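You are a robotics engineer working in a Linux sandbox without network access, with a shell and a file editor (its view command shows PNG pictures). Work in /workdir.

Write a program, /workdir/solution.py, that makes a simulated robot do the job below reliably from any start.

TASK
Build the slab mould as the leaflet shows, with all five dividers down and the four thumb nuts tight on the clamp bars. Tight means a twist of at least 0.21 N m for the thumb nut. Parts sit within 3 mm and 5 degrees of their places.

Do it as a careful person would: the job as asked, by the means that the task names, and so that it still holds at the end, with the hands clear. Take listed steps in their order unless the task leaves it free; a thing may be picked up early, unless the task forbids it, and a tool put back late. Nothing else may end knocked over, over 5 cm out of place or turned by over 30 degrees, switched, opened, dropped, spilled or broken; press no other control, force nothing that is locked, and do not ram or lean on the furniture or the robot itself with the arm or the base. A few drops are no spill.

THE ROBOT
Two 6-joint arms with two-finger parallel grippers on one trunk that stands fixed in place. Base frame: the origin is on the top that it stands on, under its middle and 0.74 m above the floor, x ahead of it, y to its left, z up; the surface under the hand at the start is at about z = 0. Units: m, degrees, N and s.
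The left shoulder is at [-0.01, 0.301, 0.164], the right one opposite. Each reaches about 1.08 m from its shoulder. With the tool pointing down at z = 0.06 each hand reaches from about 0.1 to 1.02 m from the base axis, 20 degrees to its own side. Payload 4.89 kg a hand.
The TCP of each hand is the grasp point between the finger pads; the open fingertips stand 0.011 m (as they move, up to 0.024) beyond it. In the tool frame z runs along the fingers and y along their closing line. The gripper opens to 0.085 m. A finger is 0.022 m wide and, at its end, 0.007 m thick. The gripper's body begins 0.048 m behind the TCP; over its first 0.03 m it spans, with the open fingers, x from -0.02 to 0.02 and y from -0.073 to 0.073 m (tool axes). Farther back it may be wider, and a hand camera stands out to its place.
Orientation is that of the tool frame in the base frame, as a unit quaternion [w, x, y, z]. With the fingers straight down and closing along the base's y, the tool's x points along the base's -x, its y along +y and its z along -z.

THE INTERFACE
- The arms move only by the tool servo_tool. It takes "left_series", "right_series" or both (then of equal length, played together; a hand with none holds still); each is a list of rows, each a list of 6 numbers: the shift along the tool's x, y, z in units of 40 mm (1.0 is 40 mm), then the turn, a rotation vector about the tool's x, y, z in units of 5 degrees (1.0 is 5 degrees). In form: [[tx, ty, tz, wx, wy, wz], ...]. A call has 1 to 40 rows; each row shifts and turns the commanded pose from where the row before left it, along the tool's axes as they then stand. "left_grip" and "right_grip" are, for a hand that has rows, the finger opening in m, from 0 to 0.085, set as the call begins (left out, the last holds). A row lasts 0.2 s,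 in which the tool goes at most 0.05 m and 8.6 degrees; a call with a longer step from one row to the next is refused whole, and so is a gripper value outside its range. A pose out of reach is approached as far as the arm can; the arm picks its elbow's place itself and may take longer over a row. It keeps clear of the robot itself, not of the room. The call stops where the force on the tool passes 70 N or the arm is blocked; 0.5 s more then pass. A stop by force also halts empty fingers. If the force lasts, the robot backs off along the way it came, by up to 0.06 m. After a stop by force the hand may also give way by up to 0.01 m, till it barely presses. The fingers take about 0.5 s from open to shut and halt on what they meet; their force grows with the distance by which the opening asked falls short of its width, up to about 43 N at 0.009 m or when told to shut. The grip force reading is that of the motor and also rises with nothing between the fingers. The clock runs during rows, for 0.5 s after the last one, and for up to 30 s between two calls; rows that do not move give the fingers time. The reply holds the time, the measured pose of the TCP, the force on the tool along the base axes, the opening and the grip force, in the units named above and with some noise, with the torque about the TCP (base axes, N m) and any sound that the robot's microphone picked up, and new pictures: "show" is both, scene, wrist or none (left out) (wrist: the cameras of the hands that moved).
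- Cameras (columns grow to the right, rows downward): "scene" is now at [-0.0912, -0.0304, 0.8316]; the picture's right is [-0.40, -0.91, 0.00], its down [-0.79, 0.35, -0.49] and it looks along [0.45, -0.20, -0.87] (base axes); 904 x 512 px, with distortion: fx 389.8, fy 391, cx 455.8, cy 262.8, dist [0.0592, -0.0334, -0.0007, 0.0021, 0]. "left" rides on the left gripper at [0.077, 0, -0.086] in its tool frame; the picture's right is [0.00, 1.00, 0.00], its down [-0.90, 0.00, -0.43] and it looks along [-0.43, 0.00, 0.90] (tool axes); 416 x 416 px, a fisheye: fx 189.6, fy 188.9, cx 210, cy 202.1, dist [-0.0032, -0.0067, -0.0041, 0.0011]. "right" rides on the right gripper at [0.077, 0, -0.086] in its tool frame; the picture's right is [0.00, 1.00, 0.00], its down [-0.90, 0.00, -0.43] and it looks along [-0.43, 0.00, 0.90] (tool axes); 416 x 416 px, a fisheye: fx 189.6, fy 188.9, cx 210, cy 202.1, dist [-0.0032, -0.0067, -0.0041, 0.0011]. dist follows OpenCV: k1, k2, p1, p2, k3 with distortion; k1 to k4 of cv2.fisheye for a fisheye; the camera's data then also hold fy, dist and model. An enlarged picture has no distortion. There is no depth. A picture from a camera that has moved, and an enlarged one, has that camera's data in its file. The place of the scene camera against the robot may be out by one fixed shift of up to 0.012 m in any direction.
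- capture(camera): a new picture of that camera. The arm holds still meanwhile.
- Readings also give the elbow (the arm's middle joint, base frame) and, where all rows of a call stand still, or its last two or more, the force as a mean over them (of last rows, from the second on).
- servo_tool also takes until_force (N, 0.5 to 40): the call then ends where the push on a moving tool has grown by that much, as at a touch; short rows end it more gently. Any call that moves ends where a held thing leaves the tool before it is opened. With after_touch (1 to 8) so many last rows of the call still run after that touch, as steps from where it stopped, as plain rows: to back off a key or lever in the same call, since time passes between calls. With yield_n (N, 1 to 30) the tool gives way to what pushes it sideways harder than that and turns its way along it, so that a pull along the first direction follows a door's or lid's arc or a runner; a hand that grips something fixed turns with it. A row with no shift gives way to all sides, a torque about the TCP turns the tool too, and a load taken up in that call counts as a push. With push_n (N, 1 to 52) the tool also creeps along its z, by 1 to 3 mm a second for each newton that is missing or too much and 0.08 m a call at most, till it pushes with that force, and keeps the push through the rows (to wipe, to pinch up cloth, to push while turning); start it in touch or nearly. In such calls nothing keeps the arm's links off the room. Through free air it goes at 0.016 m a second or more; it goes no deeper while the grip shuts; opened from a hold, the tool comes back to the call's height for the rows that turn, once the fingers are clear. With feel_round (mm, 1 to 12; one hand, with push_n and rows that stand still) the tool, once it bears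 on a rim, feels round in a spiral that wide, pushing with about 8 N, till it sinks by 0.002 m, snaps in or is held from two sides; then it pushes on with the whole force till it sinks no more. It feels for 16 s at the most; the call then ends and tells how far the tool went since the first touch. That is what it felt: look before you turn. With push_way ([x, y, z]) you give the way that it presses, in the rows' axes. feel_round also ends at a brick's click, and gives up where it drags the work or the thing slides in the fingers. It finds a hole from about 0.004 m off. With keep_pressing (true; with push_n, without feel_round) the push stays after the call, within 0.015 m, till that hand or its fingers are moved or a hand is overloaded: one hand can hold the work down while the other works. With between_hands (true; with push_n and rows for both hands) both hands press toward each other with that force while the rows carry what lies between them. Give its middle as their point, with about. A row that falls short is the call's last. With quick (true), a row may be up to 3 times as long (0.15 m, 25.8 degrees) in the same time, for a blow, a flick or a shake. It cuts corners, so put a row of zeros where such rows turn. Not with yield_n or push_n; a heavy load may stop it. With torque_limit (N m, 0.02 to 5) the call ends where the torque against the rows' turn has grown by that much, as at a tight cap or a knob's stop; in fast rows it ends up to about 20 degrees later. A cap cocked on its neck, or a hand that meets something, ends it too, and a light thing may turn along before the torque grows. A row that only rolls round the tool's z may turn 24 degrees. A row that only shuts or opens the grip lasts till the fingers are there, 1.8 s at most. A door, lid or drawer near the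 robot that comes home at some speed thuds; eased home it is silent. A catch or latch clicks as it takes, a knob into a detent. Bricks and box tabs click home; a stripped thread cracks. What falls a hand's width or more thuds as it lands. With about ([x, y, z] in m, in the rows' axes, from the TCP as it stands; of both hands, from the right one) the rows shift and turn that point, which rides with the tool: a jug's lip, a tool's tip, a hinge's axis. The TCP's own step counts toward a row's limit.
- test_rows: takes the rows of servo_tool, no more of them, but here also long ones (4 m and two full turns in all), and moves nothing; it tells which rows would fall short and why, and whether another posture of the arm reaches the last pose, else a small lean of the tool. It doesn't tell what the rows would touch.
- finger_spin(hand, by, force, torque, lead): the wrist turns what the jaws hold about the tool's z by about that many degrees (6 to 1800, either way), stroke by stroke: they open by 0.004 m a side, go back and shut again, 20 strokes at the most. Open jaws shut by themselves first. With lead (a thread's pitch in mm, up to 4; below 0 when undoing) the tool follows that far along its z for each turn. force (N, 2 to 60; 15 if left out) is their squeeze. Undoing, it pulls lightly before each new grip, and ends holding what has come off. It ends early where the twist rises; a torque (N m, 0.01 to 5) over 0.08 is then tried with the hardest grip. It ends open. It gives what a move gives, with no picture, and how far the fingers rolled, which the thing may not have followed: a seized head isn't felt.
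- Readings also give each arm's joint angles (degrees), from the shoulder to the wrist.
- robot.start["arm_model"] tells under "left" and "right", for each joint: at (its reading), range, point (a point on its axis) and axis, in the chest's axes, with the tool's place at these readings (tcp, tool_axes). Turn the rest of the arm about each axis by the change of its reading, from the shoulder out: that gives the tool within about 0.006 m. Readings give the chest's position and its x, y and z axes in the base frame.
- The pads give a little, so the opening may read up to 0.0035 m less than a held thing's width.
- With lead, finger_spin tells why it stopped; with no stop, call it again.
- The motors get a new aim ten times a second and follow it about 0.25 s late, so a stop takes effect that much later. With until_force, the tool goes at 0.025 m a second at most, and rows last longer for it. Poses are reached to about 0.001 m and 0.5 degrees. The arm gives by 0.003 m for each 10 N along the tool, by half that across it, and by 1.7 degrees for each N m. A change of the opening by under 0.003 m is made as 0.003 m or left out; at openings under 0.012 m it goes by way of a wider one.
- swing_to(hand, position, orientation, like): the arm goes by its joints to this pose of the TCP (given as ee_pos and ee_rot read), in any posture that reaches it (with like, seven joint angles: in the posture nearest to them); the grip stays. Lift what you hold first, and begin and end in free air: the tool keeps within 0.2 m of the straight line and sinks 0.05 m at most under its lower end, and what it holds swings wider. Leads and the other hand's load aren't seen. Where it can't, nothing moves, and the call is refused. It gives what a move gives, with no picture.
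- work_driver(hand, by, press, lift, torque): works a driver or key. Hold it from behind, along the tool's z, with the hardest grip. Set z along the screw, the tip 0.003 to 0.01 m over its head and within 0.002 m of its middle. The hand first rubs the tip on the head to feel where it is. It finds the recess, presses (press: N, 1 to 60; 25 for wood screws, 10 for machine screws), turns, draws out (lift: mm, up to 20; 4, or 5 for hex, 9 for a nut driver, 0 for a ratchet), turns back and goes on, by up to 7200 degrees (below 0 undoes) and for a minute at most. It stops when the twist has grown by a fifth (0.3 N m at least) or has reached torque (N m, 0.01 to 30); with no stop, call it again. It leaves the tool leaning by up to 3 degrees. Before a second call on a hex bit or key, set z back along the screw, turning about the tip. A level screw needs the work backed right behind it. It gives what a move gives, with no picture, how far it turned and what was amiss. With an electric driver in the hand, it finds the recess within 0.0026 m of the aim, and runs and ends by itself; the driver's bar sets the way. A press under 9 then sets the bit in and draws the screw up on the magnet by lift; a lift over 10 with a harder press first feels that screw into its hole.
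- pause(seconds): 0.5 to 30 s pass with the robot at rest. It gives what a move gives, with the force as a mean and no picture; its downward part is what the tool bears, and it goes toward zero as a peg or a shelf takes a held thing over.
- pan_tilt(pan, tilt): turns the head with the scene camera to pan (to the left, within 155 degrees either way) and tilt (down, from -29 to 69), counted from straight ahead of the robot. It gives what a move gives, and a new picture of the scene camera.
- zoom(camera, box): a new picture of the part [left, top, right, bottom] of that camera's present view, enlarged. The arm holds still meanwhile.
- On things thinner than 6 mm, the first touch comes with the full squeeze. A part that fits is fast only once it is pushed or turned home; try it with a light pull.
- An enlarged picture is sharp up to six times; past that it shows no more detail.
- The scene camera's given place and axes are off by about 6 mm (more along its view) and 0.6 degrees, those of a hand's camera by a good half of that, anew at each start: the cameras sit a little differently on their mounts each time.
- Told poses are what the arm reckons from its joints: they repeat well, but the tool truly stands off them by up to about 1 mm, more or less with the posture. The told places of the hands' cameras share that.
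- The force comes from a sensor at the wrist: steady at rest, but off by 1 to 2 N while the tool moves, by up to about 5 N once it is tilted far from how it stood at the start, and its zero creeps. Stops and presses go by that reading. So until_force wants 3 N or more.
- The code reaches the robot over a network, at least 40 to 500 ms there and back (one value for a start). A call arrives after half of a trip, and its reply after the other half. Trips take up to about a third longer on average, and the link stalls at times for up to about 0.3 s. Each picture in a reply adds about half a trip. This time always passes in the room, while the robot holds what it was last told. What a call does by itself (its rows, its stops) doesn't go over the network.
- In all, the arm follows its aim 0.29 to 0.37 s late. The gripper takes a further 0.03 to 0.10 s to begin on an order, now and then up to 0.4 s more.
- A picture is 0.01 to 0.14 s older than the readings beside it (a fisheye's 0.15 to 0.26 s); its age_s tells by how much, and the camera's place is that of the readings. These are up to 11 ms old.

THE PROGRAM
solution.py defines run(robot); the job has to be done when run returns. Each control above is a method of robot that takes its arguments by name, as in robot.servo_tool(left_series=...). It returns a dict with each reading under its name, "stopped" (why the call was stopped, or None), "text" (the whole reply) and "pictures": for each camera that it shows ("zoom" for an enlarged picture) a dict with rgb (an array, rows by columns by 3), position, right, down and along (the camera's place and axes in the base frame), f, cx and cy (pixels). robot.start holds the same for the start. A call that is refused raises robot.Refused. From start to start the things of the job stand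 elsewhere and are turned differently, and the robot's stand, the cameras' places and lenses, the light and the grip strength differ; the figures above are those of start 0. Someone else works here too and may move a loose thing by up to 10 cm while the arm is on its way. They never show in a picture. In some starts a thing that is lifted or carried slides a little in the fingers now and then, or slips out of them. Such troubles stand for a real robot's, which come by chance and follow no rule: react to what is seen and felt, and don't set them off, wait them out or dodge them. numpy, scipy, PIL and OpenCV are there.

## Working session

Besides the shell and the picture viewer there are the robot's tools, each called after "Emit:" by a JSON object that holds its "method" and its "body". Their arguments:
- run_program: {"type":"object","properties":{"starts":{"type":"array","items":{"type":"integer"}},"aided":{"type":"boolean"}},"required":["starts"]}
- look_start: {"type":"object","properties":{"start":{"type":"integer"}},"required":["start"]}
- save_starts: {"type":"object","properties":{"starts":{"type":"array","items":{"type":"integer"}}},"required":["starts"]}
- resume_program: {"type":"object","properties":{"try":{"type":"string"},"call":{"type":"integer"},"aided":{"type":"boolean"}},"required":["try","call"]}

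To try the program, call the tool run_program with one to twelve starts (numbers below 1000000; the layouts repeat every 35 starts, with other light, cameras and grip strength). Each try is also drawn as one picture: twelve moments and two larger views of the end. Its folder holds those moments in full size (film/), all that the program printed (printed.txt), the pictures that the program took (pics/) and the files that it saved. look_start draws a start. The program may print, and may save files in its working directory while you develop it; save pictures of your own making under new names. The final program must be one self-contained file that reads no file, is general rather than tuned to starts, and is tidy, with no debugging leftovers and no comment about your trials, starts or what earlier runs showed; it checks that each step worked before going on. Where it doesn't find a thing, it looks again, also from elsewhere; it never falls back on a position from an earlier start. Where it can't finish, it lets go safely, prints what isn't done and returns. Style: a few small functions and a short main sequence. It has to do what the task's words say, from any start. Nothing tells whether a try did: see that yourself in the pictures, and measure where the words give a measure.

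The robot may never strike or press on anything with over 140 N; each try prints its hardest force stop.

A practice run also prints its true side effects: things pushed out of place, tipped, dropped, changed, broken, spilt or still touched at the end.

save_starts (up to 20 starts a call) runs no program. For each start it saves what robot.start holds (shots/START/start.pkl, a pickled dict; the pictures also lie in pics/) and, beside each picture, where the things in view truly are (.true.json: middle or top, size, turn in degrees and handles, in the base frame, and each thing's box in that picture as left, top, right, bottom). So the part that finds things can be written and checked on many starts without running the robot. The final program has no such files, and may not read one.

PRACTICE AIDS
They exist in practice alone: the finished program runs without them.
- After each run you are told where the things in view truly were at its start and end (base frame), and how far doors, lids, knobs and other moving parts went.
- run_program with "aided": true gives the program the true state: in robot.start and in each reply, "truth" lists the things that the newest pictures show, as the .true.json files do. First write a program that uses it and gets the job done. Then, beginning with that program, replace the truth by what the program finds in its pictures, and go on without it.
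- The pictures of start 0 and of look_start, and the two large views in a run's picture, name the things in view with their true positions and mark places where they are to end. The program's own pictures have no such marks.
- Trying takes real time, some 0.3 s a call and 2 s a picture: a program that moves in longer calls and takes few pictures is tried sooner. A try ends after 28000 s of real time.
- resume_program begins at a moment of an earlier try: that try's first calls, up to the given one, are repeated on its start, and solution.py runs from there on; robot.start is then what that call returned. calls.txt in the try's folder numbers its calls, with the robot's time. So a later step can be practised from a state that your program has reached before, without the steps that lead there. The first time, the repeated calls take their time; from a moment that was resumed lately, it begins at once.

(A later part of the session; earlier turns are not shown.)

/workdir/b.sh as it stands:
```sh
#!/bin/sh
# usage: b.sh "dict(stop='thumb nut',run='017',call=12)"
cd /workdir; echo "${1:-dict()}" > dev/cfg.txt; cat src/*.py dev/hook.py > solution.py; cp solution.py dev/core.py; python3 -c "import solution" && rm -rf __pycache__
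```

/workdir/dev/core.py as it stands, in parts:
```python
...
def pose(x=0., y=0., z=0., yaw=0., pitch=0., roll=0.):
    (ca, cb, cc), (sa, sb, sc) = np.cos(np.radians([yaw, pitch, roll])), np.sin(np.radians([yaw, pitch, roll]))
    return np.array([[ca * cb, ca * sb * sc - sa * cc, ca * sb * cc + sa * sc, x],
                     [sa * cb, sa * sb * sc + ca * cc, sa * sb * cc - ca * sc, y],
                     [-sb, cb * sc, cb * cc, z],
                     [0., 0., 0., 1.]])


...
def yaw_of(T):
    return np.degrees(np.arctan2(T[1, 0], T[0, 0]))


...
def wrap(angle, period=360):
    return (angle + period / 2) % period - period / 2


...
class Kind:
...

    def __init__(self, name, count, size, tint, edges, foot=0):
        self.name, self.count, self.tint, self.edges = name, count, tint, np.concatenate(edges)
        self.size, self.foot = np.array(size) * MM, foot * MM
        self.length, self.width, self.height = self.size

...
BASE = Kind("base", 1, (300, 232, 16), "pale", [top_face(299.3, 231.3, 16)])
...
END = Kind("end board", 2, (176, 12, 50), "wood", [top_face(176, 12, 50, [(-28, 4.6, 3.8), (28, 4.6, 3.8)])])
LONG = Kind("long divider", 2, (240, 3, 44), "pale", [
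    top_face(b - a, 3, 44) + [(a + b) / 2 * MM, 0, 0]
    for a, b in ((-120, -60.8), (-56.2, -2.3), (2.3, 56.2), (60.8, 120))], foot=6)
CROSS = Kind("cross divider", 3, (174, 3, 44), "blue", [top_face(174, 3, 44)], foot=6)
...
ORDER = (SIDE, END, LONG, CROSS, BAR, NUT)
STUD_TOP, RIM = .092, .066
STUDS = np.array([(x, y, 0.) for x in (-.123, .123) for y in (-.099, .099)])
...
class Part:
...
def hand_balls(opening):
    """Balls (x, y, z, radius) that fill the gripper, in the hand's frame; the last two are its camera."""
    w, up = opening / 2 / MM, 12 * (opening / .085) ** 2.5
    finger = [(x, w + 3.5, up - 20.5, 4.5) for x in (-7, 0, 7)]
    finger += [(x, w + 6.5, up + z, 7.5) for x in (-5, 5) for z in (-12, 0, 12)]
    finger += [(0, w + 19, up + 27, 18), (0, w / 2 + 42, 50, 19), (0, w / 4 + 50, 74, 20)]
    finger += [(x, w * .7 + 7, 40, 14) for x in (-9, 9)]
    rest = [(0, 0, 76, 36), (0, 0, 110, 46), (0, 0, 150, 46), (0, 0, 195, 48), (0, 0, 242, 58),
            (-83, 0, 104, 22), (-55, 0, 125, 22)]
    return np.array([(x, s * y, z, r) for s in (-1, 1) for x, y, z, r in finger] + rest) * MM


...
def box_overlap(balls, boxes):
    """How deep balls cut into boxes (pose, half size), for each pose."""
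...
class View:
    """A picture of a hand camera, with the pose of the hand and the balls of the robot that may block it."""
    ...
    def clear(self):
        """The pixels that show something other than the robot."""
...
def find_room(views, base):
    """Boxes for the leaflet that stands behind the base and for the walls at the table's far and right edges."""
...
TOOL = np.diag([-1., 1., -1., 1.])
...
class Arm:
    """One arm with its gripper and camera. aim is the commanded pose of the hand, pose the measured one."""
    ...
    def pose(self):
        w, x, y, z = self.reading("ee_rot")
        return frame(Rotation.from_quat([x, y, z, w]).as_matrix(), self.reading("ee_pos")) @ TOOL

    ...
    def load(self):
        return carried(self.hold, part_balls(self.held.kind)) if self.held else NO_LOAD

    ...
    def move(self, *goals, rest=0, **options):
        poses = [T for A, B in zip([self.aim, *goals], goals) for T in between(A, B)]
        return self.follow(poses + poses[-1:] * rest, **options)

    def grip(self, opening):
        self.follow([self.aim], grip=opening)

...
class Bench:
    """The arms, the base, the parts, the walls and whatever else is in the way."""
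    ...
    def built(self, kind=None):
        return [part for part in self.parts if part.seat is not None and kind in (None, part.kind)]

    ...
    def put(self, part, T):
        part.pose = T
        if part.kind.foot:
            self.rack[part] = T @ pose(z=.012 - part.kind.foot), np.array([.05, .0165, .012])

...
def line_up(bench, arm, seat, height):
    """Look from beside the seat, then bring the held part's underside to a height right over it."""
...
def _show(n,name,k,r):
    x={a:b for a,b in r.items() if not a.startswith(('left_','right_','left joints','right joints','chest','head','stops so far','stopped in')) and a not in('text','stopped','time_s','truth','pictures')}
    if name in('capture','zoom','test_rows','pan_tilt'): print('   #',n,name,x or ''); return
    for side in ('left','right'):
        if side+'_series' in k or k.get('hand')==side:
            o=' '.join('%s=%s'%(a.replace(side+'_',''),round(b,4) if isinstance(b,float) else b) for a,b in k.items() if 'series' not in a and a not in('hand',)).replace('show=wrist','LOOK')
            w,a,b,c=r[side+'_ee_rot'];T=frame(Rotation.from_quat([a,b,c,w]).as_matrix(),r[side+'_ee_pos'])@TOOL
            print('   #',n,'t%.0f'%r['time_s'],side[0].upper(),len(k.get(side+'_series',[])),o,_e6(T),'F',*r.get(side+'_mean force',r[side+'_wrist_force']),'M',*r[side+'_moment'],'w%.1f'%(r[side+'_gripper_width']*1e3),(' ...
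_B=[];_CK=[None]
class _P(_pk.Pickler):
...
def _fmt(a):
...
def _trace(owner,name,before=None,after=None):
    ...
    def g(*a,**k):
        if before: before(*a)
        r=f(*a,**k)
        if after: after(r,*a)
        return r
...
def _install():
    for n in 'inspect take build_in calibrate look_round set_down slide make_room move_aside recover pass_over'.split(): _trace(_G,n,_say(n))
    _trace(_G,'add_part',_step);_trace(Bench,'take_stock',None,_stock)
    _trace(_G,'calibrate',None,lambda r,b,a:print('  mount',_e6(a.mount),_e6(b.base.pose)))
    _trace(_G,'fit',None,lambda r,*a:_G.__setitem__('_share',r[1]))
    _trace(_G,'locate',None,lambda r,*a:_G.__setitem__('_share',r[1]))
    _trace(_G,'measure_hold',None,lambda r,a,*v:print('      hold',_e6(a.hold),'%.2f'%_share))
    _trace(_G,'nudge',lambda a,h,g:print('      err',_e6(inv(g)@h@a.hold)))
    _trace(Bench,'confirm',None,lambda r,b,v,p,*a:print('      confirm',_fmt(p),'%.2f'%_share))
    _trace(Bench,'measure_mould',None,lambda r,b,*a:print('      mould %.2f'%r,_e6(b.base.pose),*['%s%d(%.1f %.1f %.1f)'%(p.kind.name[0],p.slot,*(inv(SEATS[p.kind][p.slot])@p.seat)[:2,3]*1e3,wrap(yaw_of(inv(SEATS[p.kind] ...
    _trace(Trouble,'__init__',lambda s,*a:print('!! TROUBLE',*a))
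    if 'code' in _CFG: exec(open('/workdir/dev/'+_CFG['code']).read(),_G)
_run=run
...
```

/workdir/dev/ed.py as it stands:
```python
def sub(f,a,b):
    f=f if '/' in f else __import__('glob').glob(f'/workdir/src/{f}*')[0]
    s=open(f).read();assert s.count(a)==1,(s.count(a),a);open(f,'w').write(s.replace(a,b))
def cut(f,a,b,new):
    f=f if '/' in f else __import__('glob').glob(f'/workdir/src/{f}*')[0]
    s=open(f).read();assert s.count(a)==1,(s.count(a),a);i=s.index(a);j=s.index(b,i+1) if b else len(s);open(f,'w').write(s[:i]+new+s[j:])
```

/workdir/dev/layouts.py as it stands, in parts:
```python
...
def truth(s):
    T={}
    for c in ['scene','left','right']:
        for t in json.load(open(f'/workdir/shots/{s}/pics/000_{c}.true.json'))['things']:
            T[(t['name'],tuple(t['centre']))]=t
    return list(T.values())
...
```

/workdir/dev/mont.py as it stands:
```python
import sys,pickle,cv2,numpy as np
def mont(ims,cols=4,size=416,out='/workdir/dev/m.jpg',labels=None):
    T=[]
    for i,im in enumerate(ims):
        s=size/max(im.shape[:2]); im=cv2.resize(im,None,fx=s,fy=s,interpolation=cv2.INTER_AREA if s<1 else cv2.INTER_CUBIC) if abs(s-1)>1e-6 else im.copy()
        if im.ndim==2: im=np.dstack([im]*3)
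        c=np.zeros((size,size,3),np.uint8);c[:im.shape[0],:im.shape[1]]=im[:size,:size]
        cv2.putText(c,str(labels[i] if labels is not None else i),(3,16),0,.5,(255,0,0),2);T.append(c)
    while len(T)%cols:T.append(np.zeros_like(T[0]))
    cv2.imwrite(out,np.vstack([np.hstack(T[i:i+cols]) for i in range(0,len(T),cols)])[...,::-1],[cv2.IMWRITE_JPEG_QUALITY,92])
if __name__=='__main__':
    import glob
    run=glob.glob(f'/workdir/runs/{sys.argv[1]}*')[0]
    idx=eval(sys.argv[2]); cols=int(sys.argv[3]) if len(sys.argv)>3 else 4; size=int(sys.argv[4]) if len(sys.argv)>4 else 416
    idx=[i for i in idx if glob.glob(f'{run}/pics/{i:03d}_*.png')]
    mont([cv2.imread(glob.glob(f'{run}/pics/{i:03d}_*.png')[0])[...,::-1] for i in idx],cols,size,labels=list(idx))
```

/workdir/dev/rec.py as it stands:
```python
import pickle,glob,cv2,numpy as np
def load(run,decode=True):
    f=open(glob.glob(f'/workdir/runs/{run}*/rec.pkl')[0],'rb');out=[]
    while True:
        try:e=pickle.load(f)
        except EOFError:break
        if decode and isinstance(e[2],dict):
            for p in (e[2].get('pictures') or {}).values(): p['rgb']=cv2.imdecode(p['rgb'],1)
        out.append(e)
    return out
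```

```bash
cd /workdir && cat dev/layouts.py dev/rv.py; head -c 1500 runs/022*/o.txt; grep -n "room" runs/019*/o.txt runs/018*/o.txt runs/017*/o.txt | head -3; sed -n 1,45p runs/021*/o.txt | cut -c1-190
```

```text
import json,glob,numpy as np,cv2,pickle
def truth(s):
    T={}
    for c in ['scene','left','right']:
        for t in json.load(open(f'/workdir/shots/{s}/pics/000_{c}.true.json'))['things']:
            T[(t['name'],tuple(t['centre']))]=t
    return list(T.values())
if __name__=='__main__':
    ims=[]
    for s in range(35):
        T=truth(s)
        from collections import Counter
        d=pickle.load(open(f'/workdir/shots/{s}/start.pkl','rb'))
        b=[t for t in T if 'base' in t['name']][0]
        print(s,len(T),b['centre'],b['yaw'],sorted(set((t['name'],tuple(t['size']),t['tilt']) for t in T)) if s==0 else len(set((t['name'],tuple(t['size']),t['tilt']) for t in T+truth(0))),d['left_ee_pos'],d['right_ee_pos'],d['head pan, tilt'],d['chest position'],d['pictures']['scene']['position'])
        im=np.full((240,360,3),255,np.uint8)
        P=lambda x,y:(int(120-y*250),int(225-x*250))
        for t in T:
            c=t['centre'];a=np.radians(t['yaw']);u=np.array([np.cos(a),np.sin(a)]);v=np.array([-u[1],u[0]])
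            pts=[P(*(np.array(c[:2])+i*u*t['size'][0]/2+j*v*t['size'][1]/2)) for i,j in[(1,1),(1,-1),(-1,-1),(-1,1)]]
            col={'sl':(0,0,0),'si':(0,128,255),'en':(0,200,0),'cl':(0,0,160),'lo':(128,128,128),'cr':(255,0,0),'th':(255,0,255)}.get(t['name'][:2],(0,255,255))
            cv2.polylines(im,[np.array(pts)],True,col,1)
        cv2.circle(im,P(.06,.42),18,(0,0,0));cv2.circle(im,P(.06,-.42),18,(0,0,0));cv2.circle(im,P(0,0),3,(0,0,0))
        cv2.putText(im,str(s),(5,20),0,.6,(0,0,0));cv2.rectangle(im,(0,0),(359,239),(200,200,200))
        ims.append(im)
    cv2.imwrite('/workdir/dev/layouts.png',np.vstack([np.hstack(ims[i*5:i*5+5]) for i in range(7)]))
from core import *
from core import _load,_e6 as e6
from rec import load
from mont import mont
np.set_printoptions(precision=3,suppress=True,linewidth=170)
_R={}
def calls(run):
    if run not in _R:
        R=load(run,False);n=R[0][1].get('call',0);_R[run]={n+i:e for i,e in enumerate(R)}
    return _R[run]
def view(run,n):
    name,k,r=calls(run)[n];b=_load(run,'v%d'%n);a=[a for a in b.arms if a.side==k.get('camera',list(r['pictures'])[0])][0]
    p=dict(list(r['pictures'].values())[0]);p['rgb']=cv2.imdecode(p['rgb'],1)
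    return b,a,View(p,a)
def draw(v,items,s=2):
    im=cv2.resize(v.rgb,None,fx=s,fy=s,interpolation=cv2.INTER_CUBIC)
    for P,c in items:
        for u in v.project(P): cv2.circle(im,tuple(np.int32(np.clip((u+.5)*s-.5,-1e4,1e4)*8)),7,c,-1,cv2.LINE_AA,3)
    return im
def overlay(b,v,s=2):
    I=[]
    for p in [b.base]+b.parts:
        P=apply(p.pose,p.kind.edges[:,2]);I.append((P[v.sees(P,b.boxes(p))],(255,0,0) if p.seat is not None or p is b.base else (0,255,0)))
    return draw(v,I,s)
   # 263 t495 R 10 grip=0.031 [329.8 -609.8 100.3 | 0.0 0.2 0.2] F 0.6 0.6 1.1 M -0.09 0.11 -0.01 w30.7  
   # 264 t497 R 3 until_force=4 [330.0 -634.3 100.4 | -0.1 0.1 -0.3] F -0.4 1.1 0.2 M -0.15 -0.04 0.01 w30.7 STOP touch 
   # 265 t498 R 1  [330.7 -599.1 100.4 | -0.0 0.2 -0.1] F 0.0 0.3 0.3 M -0.03 0.0 0.01 w30.7  
   # 266 t500 R 4 grip=0.06 [330.0 -609.4 100.4 | 0.0 0.2 0.1] F 0.0 1.2 0.4 M -0.18 0.03 0.0 w60.0  
   # 267 t502 R 3 until_force=4 [330.0 -632.1 100.5 | -0.0 0.1 -0.2] F 0.1 0.8 0.1 M -0.1 0.03 0.0 w60.0 STOP touch 
   # 268 t503 R 1  [329.9 -599.7 100.8 | -0.0 0.1 -0.1] F 0.0 0.1 0.4 M -0.01 0.01 0.0 w60.0  
   # 269 t505 R 5 grip=0.031 [330.4 -608.9 100.5 | -0.0 0.2 -12.0] F 0.3 0.8 0.9 M -0.07 0.03 0.01 w30.7  
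   # 270 t508 R 3 until_force=4 [330.1 -650.6 100.5 | -0.0 0.1 -12.4] F 0.1 2.0 -0.5 M -0.23 0.01 0.02 w30.7 STOP touch 
   # 271 t509 R 2  [329.9 -599.8 100.6 | -0.0 0.1 -12.2] F -0.1 0.2 0.3 M 0.01 -0.01 0.01 w30.7  
   # 272 t511 R 4 grip=0.031 [330.0 -609.5 100.4 | 0.0 0.0 -19.9] F 0.4 1.0 0.8 M -0.07 0.04 0.01 w30.7  
   # 273 t514 R 3 until_force=4 [329.9 -662.1 99.8 | 0.0 0.0 -20.3] F 0.1 1.3 0.5 M -0.13 0.01 0.02 w30.7 STOP touch 
   # 274 t515 R 2  [330.1 -599.5 100.2 | 0.0 0.0 -20.0] F 0.1 0.0 0.4 M 0.06 0.0 0.01 w30.7  
   # 275 t518 R 8 grip=0.0 [330.2 -609.7 101.4 | -0.1 0.2 -59.8] F 1.2 1.6 0.5 M -0.06 0.04 -0.11 w0.0  
   # 276 t522 R 3 until_force=4 [329.8 -677.0 100.4 | -0.1 0.2 -59.8] F 1.5 2.4 0.0 M -0.11 0.04 -0.08 w0.0 STOP toruns/019_start7/o.txt:41:  room [591.4 -100.9 130.0 | 1.0 30.0 0.0] [686.4 -99.3 130.0 | 1.0 -8.7 -0.0] [1244.0 0.0 0.0 | 0.0 0.0 0.0] [0.0 -1192.7 0.0 | 0.0 0.0 0.0]
runs/017_start7/o.txt:73:  room [591.4 -101.3 130.0 | 1.0 30.0 0.0] [686.4 -99.6 130.0 | 1.0 -8.7 -0.0] [1244.0 0.0 0.0 | 0.0 0.0 0.0] [0.0 -1194.7 0.0 | 0.0 0.0 0.0]
===== side board call 61 t 122.0 cpu 0
> inspect grip 0.2 left side board[304.3 131.7 0.0 | -179.1 0.0 0.0] hand[0.0 0.0 53.0 | 180.0 0.0 0.0] o40
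   # 62 t126 L 13 grip=0.06 [303.0 132.5 137.9 | 1.1 0.2 -0.1] F -0.1 -0.5 0.3 M 0.08 0.02 0.01 w60.7  
   # 63 t127 L 1 LOOK [303.1 132.4 137.9 | 1.1 0.2 0.0] F 0.13 -0.33 0.59 M 0.07 0.05 0.01 w60.7  
      confirm end board[365.0 189.3 0.0 | -2.2 0.0 0.0] 0.98
      confirm end board[269.2 257.5 0.0 | -178.2 0.0 0.0] 1.00
      confirm side board[304.7 131.0 0.0 | -179.2 0.0 0.0] 0.96
> take grip 0.2 left side board[304.7 131.0 0.0 | -179.2 0.0 0.0] hand[0.0 0.0 53.0 | 180.0 0.0 0.0] o40
   # 64 t129 L 2 grip=0.04 [302.7 131.8 93.1 | 1.1 0.2 0.0] F -0.1 -0.2 0.5 M 0.02 0.01 0.0 w39.6  
   # 65 t131 L 1 until_force=6 [303.2 131.6 52.8 | 1.1 0.2 0.0] F 0.3 -0.3 0.6 M 0.02 0.04 0.03 w39.6  
   # 66 t132 L 1 LOOK [303.2 131.6 52.8 | 1.1 0.2 0.0] F 0.26 -0.2 0.46 M 0.01 0.02 0.02 w39.6  
      confirm side board[304.4 131.6 0.0 | -179.2 0.0 0.0] 0.97
   # 67 t134 L 1 grip=0.0 [303.2 131.7 52.9 | 1.1 0.1 0.0] F -0.03 0.03 1.08 M 0.04 0.04 -0.01 w26.0  
   # 68 t135 L 1 LOOK [303.2 131.6 52.9 | 1.0 0.1 0.0] F -0.02 0.0 1.02 M 0.05 -0.17 0.0 w26.0  
   # 69 t136 L 1  [302.7 131.7 97.9 | 1.1 0.2 0.0] F 0.1 0.0 -2.4 M 0.0 0.03 -0.01 w26.0  
> build_in plan 0.5 slot0 turn0 grip 0.2 left side board[304.4 131.6 0.0 | -179.2 0.0 0.0] hand[0.0 0.0 53.0 | 180.0 0.0 0.0] o40
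   # 70 t137 R 2  [473.5 -347.3 379.1 | -9.8 0.0 0.3] F 0.4 0.8 0.2 M -0.12 0.08 -0.01 w85.2  
   # 71 t141 L 15  [411.6 -156.0 177.7 | -92.7 -0.2 0.0] F 0.4 -0.2 -1.5 M 0.04 0.08 0.01 w26.0  
   # 72 t142 L 1  [371.9 -153.7 156.6 | -92.6 -0.2 0.0] F 0.2 -0.5 -2.3 M 0.09 0.05 0.0 w26.0  
   # 73 t143 L 1 LOOK [371.8 -153.5 156.8 | -92.6 -0.2 0.0] F 0.46 -0.28 -1.98 M 0.08 0.07 0.02 w26.0  
      hold [1.3 0.6 -52.5 | 179.8 0.1 0.0] 1.00
      mould 0.99 [315.1 -152.5 0.0 | 87.4 0.0 0.0] s1(0.2 -0.2 0.0)
      err [0.4 39.6 7.3 | -0.2 0.1 -0.1]
   # 74 t145 L 1  [411.2 -155.7 149.8 | -92.6 0.0 0.0] F 0.2 -0.2 -2.2 M 0.03 0.04 0.01 w26.0  
   # 75 t146 L 1 LOOK [411.2 -155.6 149.8 | -92.6 -0.2 0.0] F -0.07 -0.29 -1.91 M 0.02 0.03 0.02 w26.0  
      hold [1.3 0.7 -52.4 | 179.8 0.2 0.0] 0.98
      err [0.0 0.1 0.4 | -0.2 0.1 -0.0]
   # 76 t150 L 2 until_force=7 [411.2 -155.6 69.0 | -92.6 0.0 0.0] F 0.0 -0.4 -1.4 M 0.05 0.03 0.01 w26.0 STOP touch 
   # 77 t152 L 1 LOOK [411.3 -155.7 69.2 | -92.6 -0.2 0.0] F 0.07 -0.14 -1.74 M 0.02 0.01 0.0 w26.0  
   # 78 t153 L 1 grip=0.04 [411.3 -155.7 69.2 | -92.6 -0.1 -0.1] F 0.07 -0.2 -0.04 M 0.02 0.01 0.01 w39.6  
   # 79 t154 L 1  [411.4 -155.7 114.1 | -92.6 -0.2 0.0] F 0.1 -0.4 0.4 M 0.04 0.03 0.0 w39.6  
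   # 80 t156 L 1 grip=0.06 [411.2 -155.7 153.7 | -92.6 -0.2 0.0] F 0.0 0.0 -0.1 M 0.01 0.01 0.02 w60.7  
   # 81 t157 L 1 LOOK [411.2 -155.7 153.7 | -92.6 -0.2 0.0] F 0.14 -0.03 -0.13 M 0.01 0.06 0.02 w60.7  
      mould 0.94 [314.9 -152.5 0.0 | 87.3 0.0 0.0] s1(0.4 -0.2 0.0) s0(-0.1 0.1 -0.0)
===== end board call 81 t 156.9 cpu 1
> inspect grip 0.2 left end board[365.0 189.3 0.0 | -2.2 0.0 0.0] hand[0.0 0.0 53.0 | 0.0 0.0 0.0] o26
   # 82 t161 L 13 grip=0.06 [365.0 189.9 138.3 | -2.2 0.1 0.1] F 0.5 -0.3 0.4 M 0.04 0.09 0.01 w60.7  
   # 83 t162 L 1 LOOK [364.9 189.7 137.9 | -2.3 0.1 0.2] F 0.1 -0.31 0.54 M 0.02 0.05 0.01 w60.7  
      confirm end board[269.2 257.3 0.0 | -178.2 0.0 0.0] 1.00
      confirm end board[364.3 188.9 0.0 | -2.2 0.0 0.0] 1.00
> take grip 0.2 left end board[364.3 188.9 0.0 | -2.2 0.0 0.0] hand[0.0 0.0 53.0 | 0.0 0.0 0.0] o26
   # 84 t164 L 2 grip=0.026 [364.4 189.1 93.1 | -2.3 0.1 0.2] F 0.2 -0.2 0.5 M 0.02 0.05 0.03 w25.6  
   # 85 t166 L 1 until_force=6 [364.4 188.9 53.5 | -2.3 0.1 0.2] F -0.2 -0.2 0.5 M 0.03 0.01 0.01 w25.6  
   # 86 t167 L 1 LOOK [364.4 188.9 53.6 | -2.3 0.0 0.2] F -0.14 -0.2 0.52 M 0.02 -0.05 0.01 w25.6  
      confirm end board[364.3 189.4 0.0 | -2.2 0.0 0.0] 0.95
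```

```bash
cd /workdir && cat > dev/e1.py <<'EOF'
from ed import *
sub('15',"finger += [(0, w + 19, up + 27, 18), (0, w / 2 + 42, 50, 19), (0, w / 4 + 50, 74, 20)]",
"finger += [(x, y, z, 13) for x in (-6, 6) for y, z in ((w + 20, up + 27), (w / 2 + 36, 50), (w / 5 + 49, 71))]")
EOF
cd dev && python3 e1.py && cd .. && ./b.sh && cat > dev/rooms.py <<'EOF'
from core import *
from core import _e6 as e6
from layouts import truth
import pickle
class R: pass
out={}
for s in range(35):
    r=R();r.start=pickle.load(open(f'/workdir/shots/{s}/start.pkl','rb'))
    b=Bench(r);T=truth(s)
    t=[t for t in T if 'base' in t['name']][0];B=pose(*t['centre'][:2],0,t['yaw'])
    views=[View(r.start['pictures'][a.side],a) for a in b.arms]
    room=find_room(views,B);out[s]=room
    from collections import Counter
    c=Counter(t['name'] for t in T)
    print(s,e6(B),*[(np.round(T[:2,3]*1e3).astype(int).tolist()) for T,_ in room],sum(c.values()), dict(c) if s==0 else '')
pickle.dump(out,open('rooms.pkl','wb'))
print(truth(0)[:3])
EOF
cd dev && python3 rooms.py
```

```text
0 [321.0 -245.0 0.0 | -82.0 0.0 0.0] [584, -302] [679, -295] [1242, 0] [0, -1291] 16 {'slab mould base': 1, 'side board': 2, 'end board': 2, 'clamp bar': 2, 'long divider': 2, 'cross divider': 3, 'thumb nut': 4}
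1 [303.0 -258.0 0.0 | 0.0 0.0 0.0] [598, -323] [693, -321] [1236, 0] [0, -1338] 16 
2 [306.0 -48.0 0.0 | -86.0 0.0 0.0] [592, -49] [687, -51] [0, -1092] 16 
3 [268.0 -13.0 0.0 | -90.0 0.0 0.0] [537, 0] [632, 7] [1192, 0] [0, -1043] 16 
4 [290.0 -397.0 0.0 | -8.0 0.0 0.0] [601, -409] [696, -404] [1246, 0] [0, -1431] 16 
5 [264.0 -279.0 0.0 | -90.0 0.0 0.0] [544, -338] [639, -336] [0, -1343] 16 
6 [300.0 -175.0 0.0 | 168.0 0.0 0.0] [585, -95] [680, -95] [1238, 0] [0, -1192] 16 
7 [315.0 -152.0 0.0 | -93.0 0.0 0.0] [514, -193] [609, -200] [1244, 0] [0, -1197] 16 
8 [313.0 -433.0 0.0 | -88.0 0.0 0.0] [1250, 0] [0, -1477] 16 
9 [328.0 -359.0 0.0 | -90.0 0.0 0.0] [577, -325] [672, -318] [0, -1393] 16 
10 [319.0 -456.0 0.0 | -90.0 0.0 0.0] [541, -465] [636, -465] [1190, 0] 16 
11 [298.0 -68.0 0.0 | 8.0 0.0 0.0] [605, -79] [700, -80] [0, -1092] 16 
12 [224.0 -83.0 0.0 | 2.0 0.0 0.0] [586, -63] [681, -65] [0, -1096] 16 
13 [284.0 -59.0 0.0 | -91.0 0.0 0.0] [554, -74] [649, -71] [1228, 0] [0, -1088] 16 
14 [291.0 -177.0 0.0 | -175.0 0.0 0.0] [595, -125] [690, -124] [0, -1187] 16 
15 [264.0 -157.0 0.0 | 19.0 0.0 0.0] [598, -167] [693, -165] [0, -1186] 16 
16 [343.0 -338.0 0.0 | -179.0 0.0 0.0] [594, -397] [689, -394] [0, -1390] 16 
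17 [312.0 -42.0 0.0 | -83.0 0.0 0.0] [605, -61] [700, -63] [1234, 0] [0, -1091] 16 
18 [339.0 -459.0 0.0 | -87.0 0.0 0.0] [602, -481] [696, -484] [1234, 0] [0, -1481] 16 
19 [329.0 -60.0 0.0 | -91.0 0.0 0.0] [596, -55] [691, -58] [1236, 0] [0, -1094] 16 
20 [251.0 -358.0 0.0 | -88.0 0.0 0.0] [503, -342] [598, -342] [0, -1390] 16 
21 [283.0 -174.0 0.0 | -11.0 0.0 0.0] [591, -159] [686, -159] [0, -1196] 16 
22 [310.0 -61.0 0.0 | -5.0 0.0 0.0] [599, -96] [693, -97] [1244, 0] [0, -1092] 16 
23 [333.0 -304.0 0.0 | -87.0 0.0 0.0] [586, -382] [681, -380] [0, -1331] 16 
24 [265.0 -128.0 0.0 | -14.0 0.0 0.0] [601, -159] [696, -162] [1240, 0] [0, -1190] 16 
25 [289.0 -64.0 0.0 | -92.0 0.0 0.0] [602, -42] [696, -47] [0, -1089] 16 
26 [259.0 -466.0 0.0 | -92.0 0.0 0.0] [547, -494] [642, -494] 16 
27 [365.0 -348.0 0.0 | -91.0 0.0 0.0] [585, -350] [680, -350] [0, -1400] 16 
28 [248.0 -56.0 0.0 | 179.0 0.0 0.0] [568, -48] [663, -59] [1248, 0] [0, -1093] 16 
29 [293.0 -24.0 0.0 | 1.0 0.0 0.0] [602, -34] [697, -35] [0, -1101] 16 
30 [256.0 -48.0 0.0 | 25.0 0.0 0.0] [594, -53] [689, -51] [0, -1092] 16 
31 [280.0 -243.0 0.0 | 176.0 0.0 0.0] [600, -227] [694, -223] [1238, 0] [0, -1288] 16 
32 [286.0 -451.0 0.0 | -6.0 0.0 0.0] [1242, 0] 16 
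33 [306.0 -49.0 0.0 | -96.0 0.0 0.0] [592, -38] [687, -40] [1230, 0] [0, -1093] 16 
34 [279.0 -280.0 0.0 | 174.0 0.0 0.0] [538, -308] [633, -309] 16 
[{'name': 'slab mould base', 'centre': [0.321, -0.245, 0.046], 'size': [0.3, 0.232, 0.092], 'yaw': -82.0, 'tilt': 0, 'foot_top_z': [0.0, 0.092], 'box': [259, 43, 405, 183]}, {'name': 'side board', 'centre': [0.354, -0.039, 0.025], 'size': [0.286, 0.026, 0.05], 'yaw': -5.0, 'tilt': 0, 'foot_top_z': [0.0, 0.05], 'box': [342, 74, 413, 196]}, {'name': 'end board', 'centre': [0.199, 0.049, 0.025], 'size': [0.176, 0.012, 0.05], 'yaw': -5.0, 'tilt': 0, 'foot_top_z': [0.0, 0.05], 'box': [371, 63, 414, 139]}]
```

```bash
cd /workdir && cat > dev/mock.py <<'EOF'
import core,sys,pickle,time,traceback
from core import *
from core import _e6 as e6,_fmt
from layouts import truth
ROOMS=pickle.load(open('/workdir/dev/rooms.pkl','rb'))
V='-v' in sys.argv
LOG=[]
def say(*a):
    LOG.append(' '.join(map(str,a)))
    if V: print(*a)
class R:
    class Refused(Exception): pass
class FV:
    def __init__(s,a): s.hand=a.aim; s.arm=a
def setpose(a,T):
    x,y,z,w=Rotation.from_matrix((T@TOOL)[:3,:3]).as_quat();a.readings[a.side+'_ee_rot']=[w,x,y,z];a.readings[a.side+'_ee_pos']=T[:3,3].tolist();a.aim=T
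ST={}
def follow(a,poses,grip=None,**o):
    if grip is not None: a.readings[a.side+'_gripper_width']=grip or ST['w']
    b=ST['b'];ST['rows']+=len(poses)
    if 'true' in ST and ST['true']:
        balls=a.linkage.balls(poses,a.opening)[0][:,-19:]
        d=box_overlap(balls,ST['true']()).max()
        if d>0: say('TOUCH%s%.0f'%(a.side[0],d*1e3))
    setpose(a,poses[-1])
Arm.follow=follow
Arm.look=lambda a:FV(a)
def refresh(b,v,p): ST['w']=p.kind.width;return True
Bench.refresh=refresh
Bench.confirm=lambda b,v,p,*a:refresh(b,v,p)
Bench.track_mould=lambda b,*a:True
Bench.sits=lambda *a:True
core.measure_hold=lambda a,v:setattr(a.held,'pose',v.hand@a.hold)
def lower(b,a,seat):
    line_up(b,a,seat,(RIM if a.held.kind in(END,LONG,CROSS) else STUD_TOP)+.005);a.move(b.base.pose@seat@inv(a.hold))
core.lower_in=core.screw_on=lower
def mock_cal(bench,arm):
    old=core.refine;core.refine=lambda *a:(np.zeros(9),np.ones(3))
    FV.camera=np.eye(4);FV.sees=lambda s,p,*a:np.ones(len(p),bool)
    try: CAL(bench,arm)
    finally: core.refine=old
CAL=core.calibrate;core.calibrate=mock_cal
def room_of(s,B):
    room=ROOMS[s];lf=[r for r in room if r[1][0]<.01];walls=[r for r in room if r[1][0]>.01]
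    leaves=[(pose(.075,0,.13,pitch=30),.15),(pose(.17,0,.13,pitch=-8.7),.132)]
    if not lf or s==7: lf=[(pose(.516,B[1,3])@l,np.array([.004,.218,h])) for l,h in leaves]
    if not any(h[0]<1 for _,h in walls): walls.append((pose(lf[0][0][0,3]+.645),np.array([.53,2,2])))
    if not any(h[1]<1 for _,h in walls): walls.append((pose(0,-1.49 if B[1,3]<-.4 else -1.335),np.array([2,.495,2])))
    return lf+walls
def one(s,jig=None):
    LOG.clear();r=R();r.start=pickle.load(open(f'/workdir/shots/{s}/start.pkl','rb'));T=truth(s)
    t=[t for t in T if 'base' in t['name']][0];B=pose(*t['centre'][:2],0,t['yaw']);room=room_of(s,B)
    parts=[Part(k,pose(*t['centre'][:2],k.foot,t['yaw'])) for k in ORDER for t in T if t['name']==k.name]
    base=Part(BASE,B)
    if jig: jig(base,parts,room)
    ST.clear();ST['rows']=0;ST['w']=.026
    ST['true']=lambda:[(base.pose@pose(x,y,STUD_TOP/2),np.array([.004,.004,STUD_TOP/2])) for x,y,_ in STUDS]+room
    init=Bench.__init__
    def make(b,robot): init(b,robot);ST['b']=b
    def stock(b,views):
        if not b.parts:
            b.parts=parts[:]
            for p in parts: b.put(p,p.pose)
    def fbr(b,v): b.base=base;b.room=room
    Bench.__init__=make;Bench.take_stock=stock;core.find_base_and_room=fbr;core.find_room=lambda *a:room
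    t0=time.process_time()
    try: core._run(r)
    except Trouble as e: say('FAILED',e)
    finally: Bench.__init__=init
    b=ST['b']
    print(s,'OK ' if len(b.built())==15 else 'BAD%d'%len(b.built()),'cpu%.0f rows%d'%(time.process_time()-t0,ST['rows']),*([] if V else LOG),flush=True)
    return b
G=core.__dict__
def short(plan): return '%s%s%.1f'%({'clamp bar':'b','thumb nut':'n'}.get(plan.grip.part.kind.name,plan.grip.part.kind.name[0]),plan.grip.arm.side[0].upper(),plan.cost)
core._trace(G,'build_in',lambda b,p:say(_fmt(p) if V else short(p)) if V or p.cost>1.6 else None)
core._trace(G,'slide',lambda b,g,T:say('SLIDE%s%.1f'%(g.arm.side[0],g.cost),np.round((T-b.base.pose)[:2,3]*1e3).astype(int).tolist(),round(wrap(yaw_of(T)-yaw_of(b.base.pose)))))
core._trace(G,'set_down',lambda b,a,*r:say('SET',a.side[0],a.held.kind.name.split()[0],*(map(_fmt,r) if V else [])))
core._trace(G,'back_off',lambda *a:say('BACK(%s)'%ST.get('last')))
core._trace(Trouble,'__init__',lambda s,*a:(ST.__setitem__('last',a[0]),V and print('  !',*a)))
core.print=say
if __name__=='__main__':
    for s in [int(a) for a in sys.argv[1:] if a.isdigit()] or range(35): one(s)
EOF
cd dev && export OMP_NUM_THREADS=1 OPENBLAS_NUM_THREADS=1; (python3 mock.py $(seq 0 2 34) > m0.txt 2>&1 & python3 mock.py $(seq 1 2 34) > m1.txt 2>&1; wait); sort -n m0.txt m1.txt | cut -c1-250
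```

```text
0 OK  cpu5 rows739
1 BAD6 cpu3 rows366 lR3.9 FAILED the right arm has no free way
2 OK  cpu5 rows745 TOUCHr8 nL3.9
3 BAD6 cpu3 rows466 FAILED the right arm has no free way
4 BAD1 cpu2 rows177 FAILED no grip on a side board
5 BAD1 cpu2 rows190 FAILED no grip on a side board
6 BAD13 cpu14 rows684 cR2.0 cR1.7 FAILED the left arm has no free way
7 BAD10 cpu4 rows564 FAILED no grip on a clamp bar
8 BAD4 cpu3 rows330 sL2.8 FAILED the right arm has no free way
9 BAD10 cpu5 rows562 FAILED no grip on a clamp bar
10 BAD4 cpu3 rows333 TOUCHr1 sL2.7 FAILED the right arm has no free way
11 BAD14 cpu8 rows777 bR2.4 FAILED no grip on a thumb nut
12 BAD10 cpu4 rows632 FAILED no grip on a clamp bar
13 BAD14 cpu6 rows731 bR2.1 FAILED no grip on a thumb nut
14 BAD9 cpu5 rows513 cR2.5 cR5.0 FAILED the right arm has no free way
15 BAD9 cpu7 rows523 cR1.9 cR3.4 FAILED the right arm has no free way
16 BAD14 cpu5 rows750 cR1.9 FAILED no grip on a thumb nut
17 BAD14 cpu7 rows734 bR1.9 FAILED the right arm has no free way
18 BAD8 cpu3 rows481 TOUCHr1 TOUCHr0 sL1.8 lR2.0 FAILED the right arm has no free way
19 BAD13 cpu6 rows673 bR1.6 FAILED no grip on a thumb nut
20 BAD1 cpu2 rows216 FAILED no grip on a side board
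21 BAD14 cpu15 rows776 TOUCHr0 TOUCHr1 TOUCHr0 TOUCHr1 lL1.6 TOUCHr1 TOUCHr0 TOUCHr1 TOUCHr0 TOUCHr1 TOUCHr1 TOUCHr0 TOUCHr0 TOUCHr1 bR4.0 TOUCHr0 FAILED the right arm has no free way
22 BAD13 cpu6 rows690 bR2.3 FAILED no grip on a thumb nut
23 BAD10 cpu4 rows514 FAILED the right arm has no free way
24 OK  cpu6 rows741 cR1.9
25 BAD10 cpu6 rows543 bR2.2 FAILED no grip on a clamp bar
26 BAD1 cpu2 rows216 TOUCHr0 FAILED no grip on a side board
27 BAD14 cpu6 rows727 bR3.5 FAILED no grip on a thumb nut
28 BAD9 cpu4 rows479 bR4.1 FAILED the right arm has no free way
29 BAD14 cpu8 rows746 bR2.9 FAILED no grip on a thumb nut
30 OK  cpu5 rows807 bR2.9
31 BAD6 cpu4 rows342 lR2.6 FAILED no grip on a cross divider
32 BAD1 cpu2 rows195 TOUCHr1 TOUCHr1 TOUCHr1 FAILED no grip on a side board
33 BAD13 cpu7 rows702 bR1.6 bR5.1 FAILED no grip on a thumb nut
34 BAD1 cpu2 rows192 TOUCHr1 FAILED no grip on a side board
```

```bash
cd /workdir/dev && cat > t1.py <<'EOF'
from mock import *
for s in range(35):
    T=truth(s);t=[t for t in T if 'base' in t['name']][0];B=pose(*t['centre'][:2],0,t['yaw']);room=room_of(s,B)
    w=[T_[1,3]+h[1] for T_,h in room if h[0]>1][0]
    f=lambda n:[(round(t['centre'][0]*1e3),round((t['centre'][1]-w)*1e3))+((int(wrap(t['yaw'],180)),) if n!='thumb nut' else ()) for t in T if t['name']==n]
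    print(s,'wall %.0f'%(w*1e3),'bars',*f('clamp bar'),'nuts',*sorted(f('thumb nut'),key=lambda p:p[1]),'div',min(f('long divider')+f('cross divider'),key=lambda p:p[1]))
EOF
python3 t1.py; python3 layouts.py >/dev/null
```

```text
0 wall -796 bars (346, 147, -3) (270, 89, 4) nuts (636, 155) (506, 187) (399, 884) (604, 954) div (328, 209, 1)
1 wall -843 bars (295, 172, 5) (246, 88, -19) nuts (477, 235) (455, 311) (657, 805) (271, 950) div (258, 245, -23)
2 wall -597 bars (607, 143, -11) (331, 101, 20) nuts (541, 250) (480, 405) (491, 864) (438, 865) div (325, 210, 3)
3 wall -548 bars (273, 148, 2) (392, 72, -8) nuts (557, 203) (509, 267) (398, 765) (437, 1007) div (281, 210, -4)
4 wall -936 bars (323, 140, -3) (335, 90, 0) nuts (366, 43) (587, 203) (403, 718) (529, 887) div (284, 205, -8)
5 wall -848 bars (215, 148, -7) (274, 81, -4) nuts (549, 168) (613, 239) (424, 520) (381, 871) div (298, 220, -4)
6 wall -697 bars (335, 157, 0) (217, 99, -3) nuts (578, 175) (657, 297) (599, 849) (357, 958) div (295, 210, -4)
7 wall -702 bars (330, 158, -5) (300, 54, -1) nuts (493, 232) (535, 315) (543, 885) (552, 947) div (364, 219, -2)
8 wall -982 bars (230, 144, 0) (408, 78, -1) nuts (497, 211) (482, 531) (524, 818) (578, 975) div (354, 198, 10)
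9 wall -898 bars (274, 130, -1) (317, 45, -4) nuts (586, 198) (564, 306) (544, 899) (547, 985) div (343, 214, 5)
10 wall -995 bars (286, 147, -4) (189, 84, -7) nuts (594, 206) (489, 271) (501, 870) (368, 941) div (181, 206, -8)
11 wall -597 bars (335, 141, -10) (365, 72, 4) nuts (566, 263) (448, 322) (461, 697) (567, 814) div (249, 223, -3)
12 wall -601 bars (378, 139, -17) (402, 57, -4) nuts (634, 191) (416, 632) (436, 963) (277, 976) div (325, 225, 3)
13 wall -593 bars (351, 154, 5) (397, 88, -8) nuts (607, 222) (449, 321) (561, 855) (461, 964) div (282, 212, 7)
14 wall -692 bars (333, 137, -2) (331, 56, 2) nuts (433, 222) (548, 262) (432, 875) (508, 876) div (300, 204, -3)
15 wall -692 bars (306, 134, 1) (501, 59, 15) nuts (484, 177) (488, 302) (563, 815) (407, 915) div (296, 210, 1)
16 wall -895 bars (350, 141, 3) (446, 87, 4) nuts (607, 205) (469, 248) (564, 875) (468, 884) div (271, 217, -8)
17 wall -596 bars (473, 146, 0) (381, 78, -15) nuts (474, 196) (633, 292) (486, 681) (612, 848) div (268, 216, 7)
18 wall -986 bars (312, 137, -5) (396, 68, -7) nuts (508, 183) (507, 258) (619, 782) (576, 953) div (353, 203, 4)
19 wall -599 bars (314, 143, 0) (326, 76, 6) nuts (607, 140) (592, 240) (519, 892) (213, 963) div (316, 212, 1)
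20 wall -895 bars (235, 155, 0) (329, 44, 5) nuts (402, 149) (414, 213) (516, 824) (451, 832) div (210, 206, -5)
21 wall -701 bars (553, 164, -30) (239, 125, 2) nuts (488, 287) (604, 297) (532, 818) (504, 966) div (331, 181, 2)
22 wall -597 bars (335, 157, 0) (344, 117, 1) nuts (303, 62) (642, 228) (296, 965) (475, 974) div (312, 214, 6)
23 wall -836 bars (263, 104, 0) (301, 36, -6) nuts (635, 150) (434, 174) (572, 793) (436, 903) div (313, 212, 1)
24 wall -695 bars (334, 141, -2) (190, 69, 12) nuts (493, 216) (576, 220) (620, 853) (582, 943) div (294, 219, -21)
25 wall -594 bars (267, 156, 0) (286, 70, -5) nuts (637, 224) (525, 226) (463, 637) (581, 967) div (335, 211, 0)
26 wall -995 bars (276, 137, -6) (297, 68, -7) nuts (448, 172) (585, 189) (303, 720) (176, 907) div (289, 204, 0)
27 wall -905 bars (395, 59, -5) (302, 120, 3) nuts (577, 146) (531, 244) (476, 803) (492, 919) div (210, 193, -23)
28 wall -598 bars (270, 160, -4) (352, 55, -6) nuts (496, 255) (411, 266) (160, 840) (547, 891) div (245, 228, -6)
29 wall -606 bars (392, 146, 8) (425, 75, 3) nuts (548, 337) (180, 412) (481, 892) (353, 946) div (338, 241, -21)
30 wall -597 bars (349, 142, 0) (400, 68, -14) nuts (509, 190) (484, 400) (479, 560) (524, 986) div (302, 212, 0)
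31 wall -793 bars (378, 190, 6) (222, 111, 4) nuts (660, 257) (472, 409) (446, 920) (473, 1039) div (307, 251, 3)
32 wall -995 bars (357, 153, 0) (249, 107, 1) nuts (509, 197) (445, 916) (525, 930) div (211, 227, -14)
33 wall -598 bars (303, 150, -5) (320, 66, 7) nuts (588, 275) (642, 291) (195, 803) (588, 936) div (312, 217, -8)
34 wall -840 bars (285, 150, 0) (146, 104, 3) nuts (408, 82) (550, 222) (408, 928) (299, 964) div (207, 226, -32)
```

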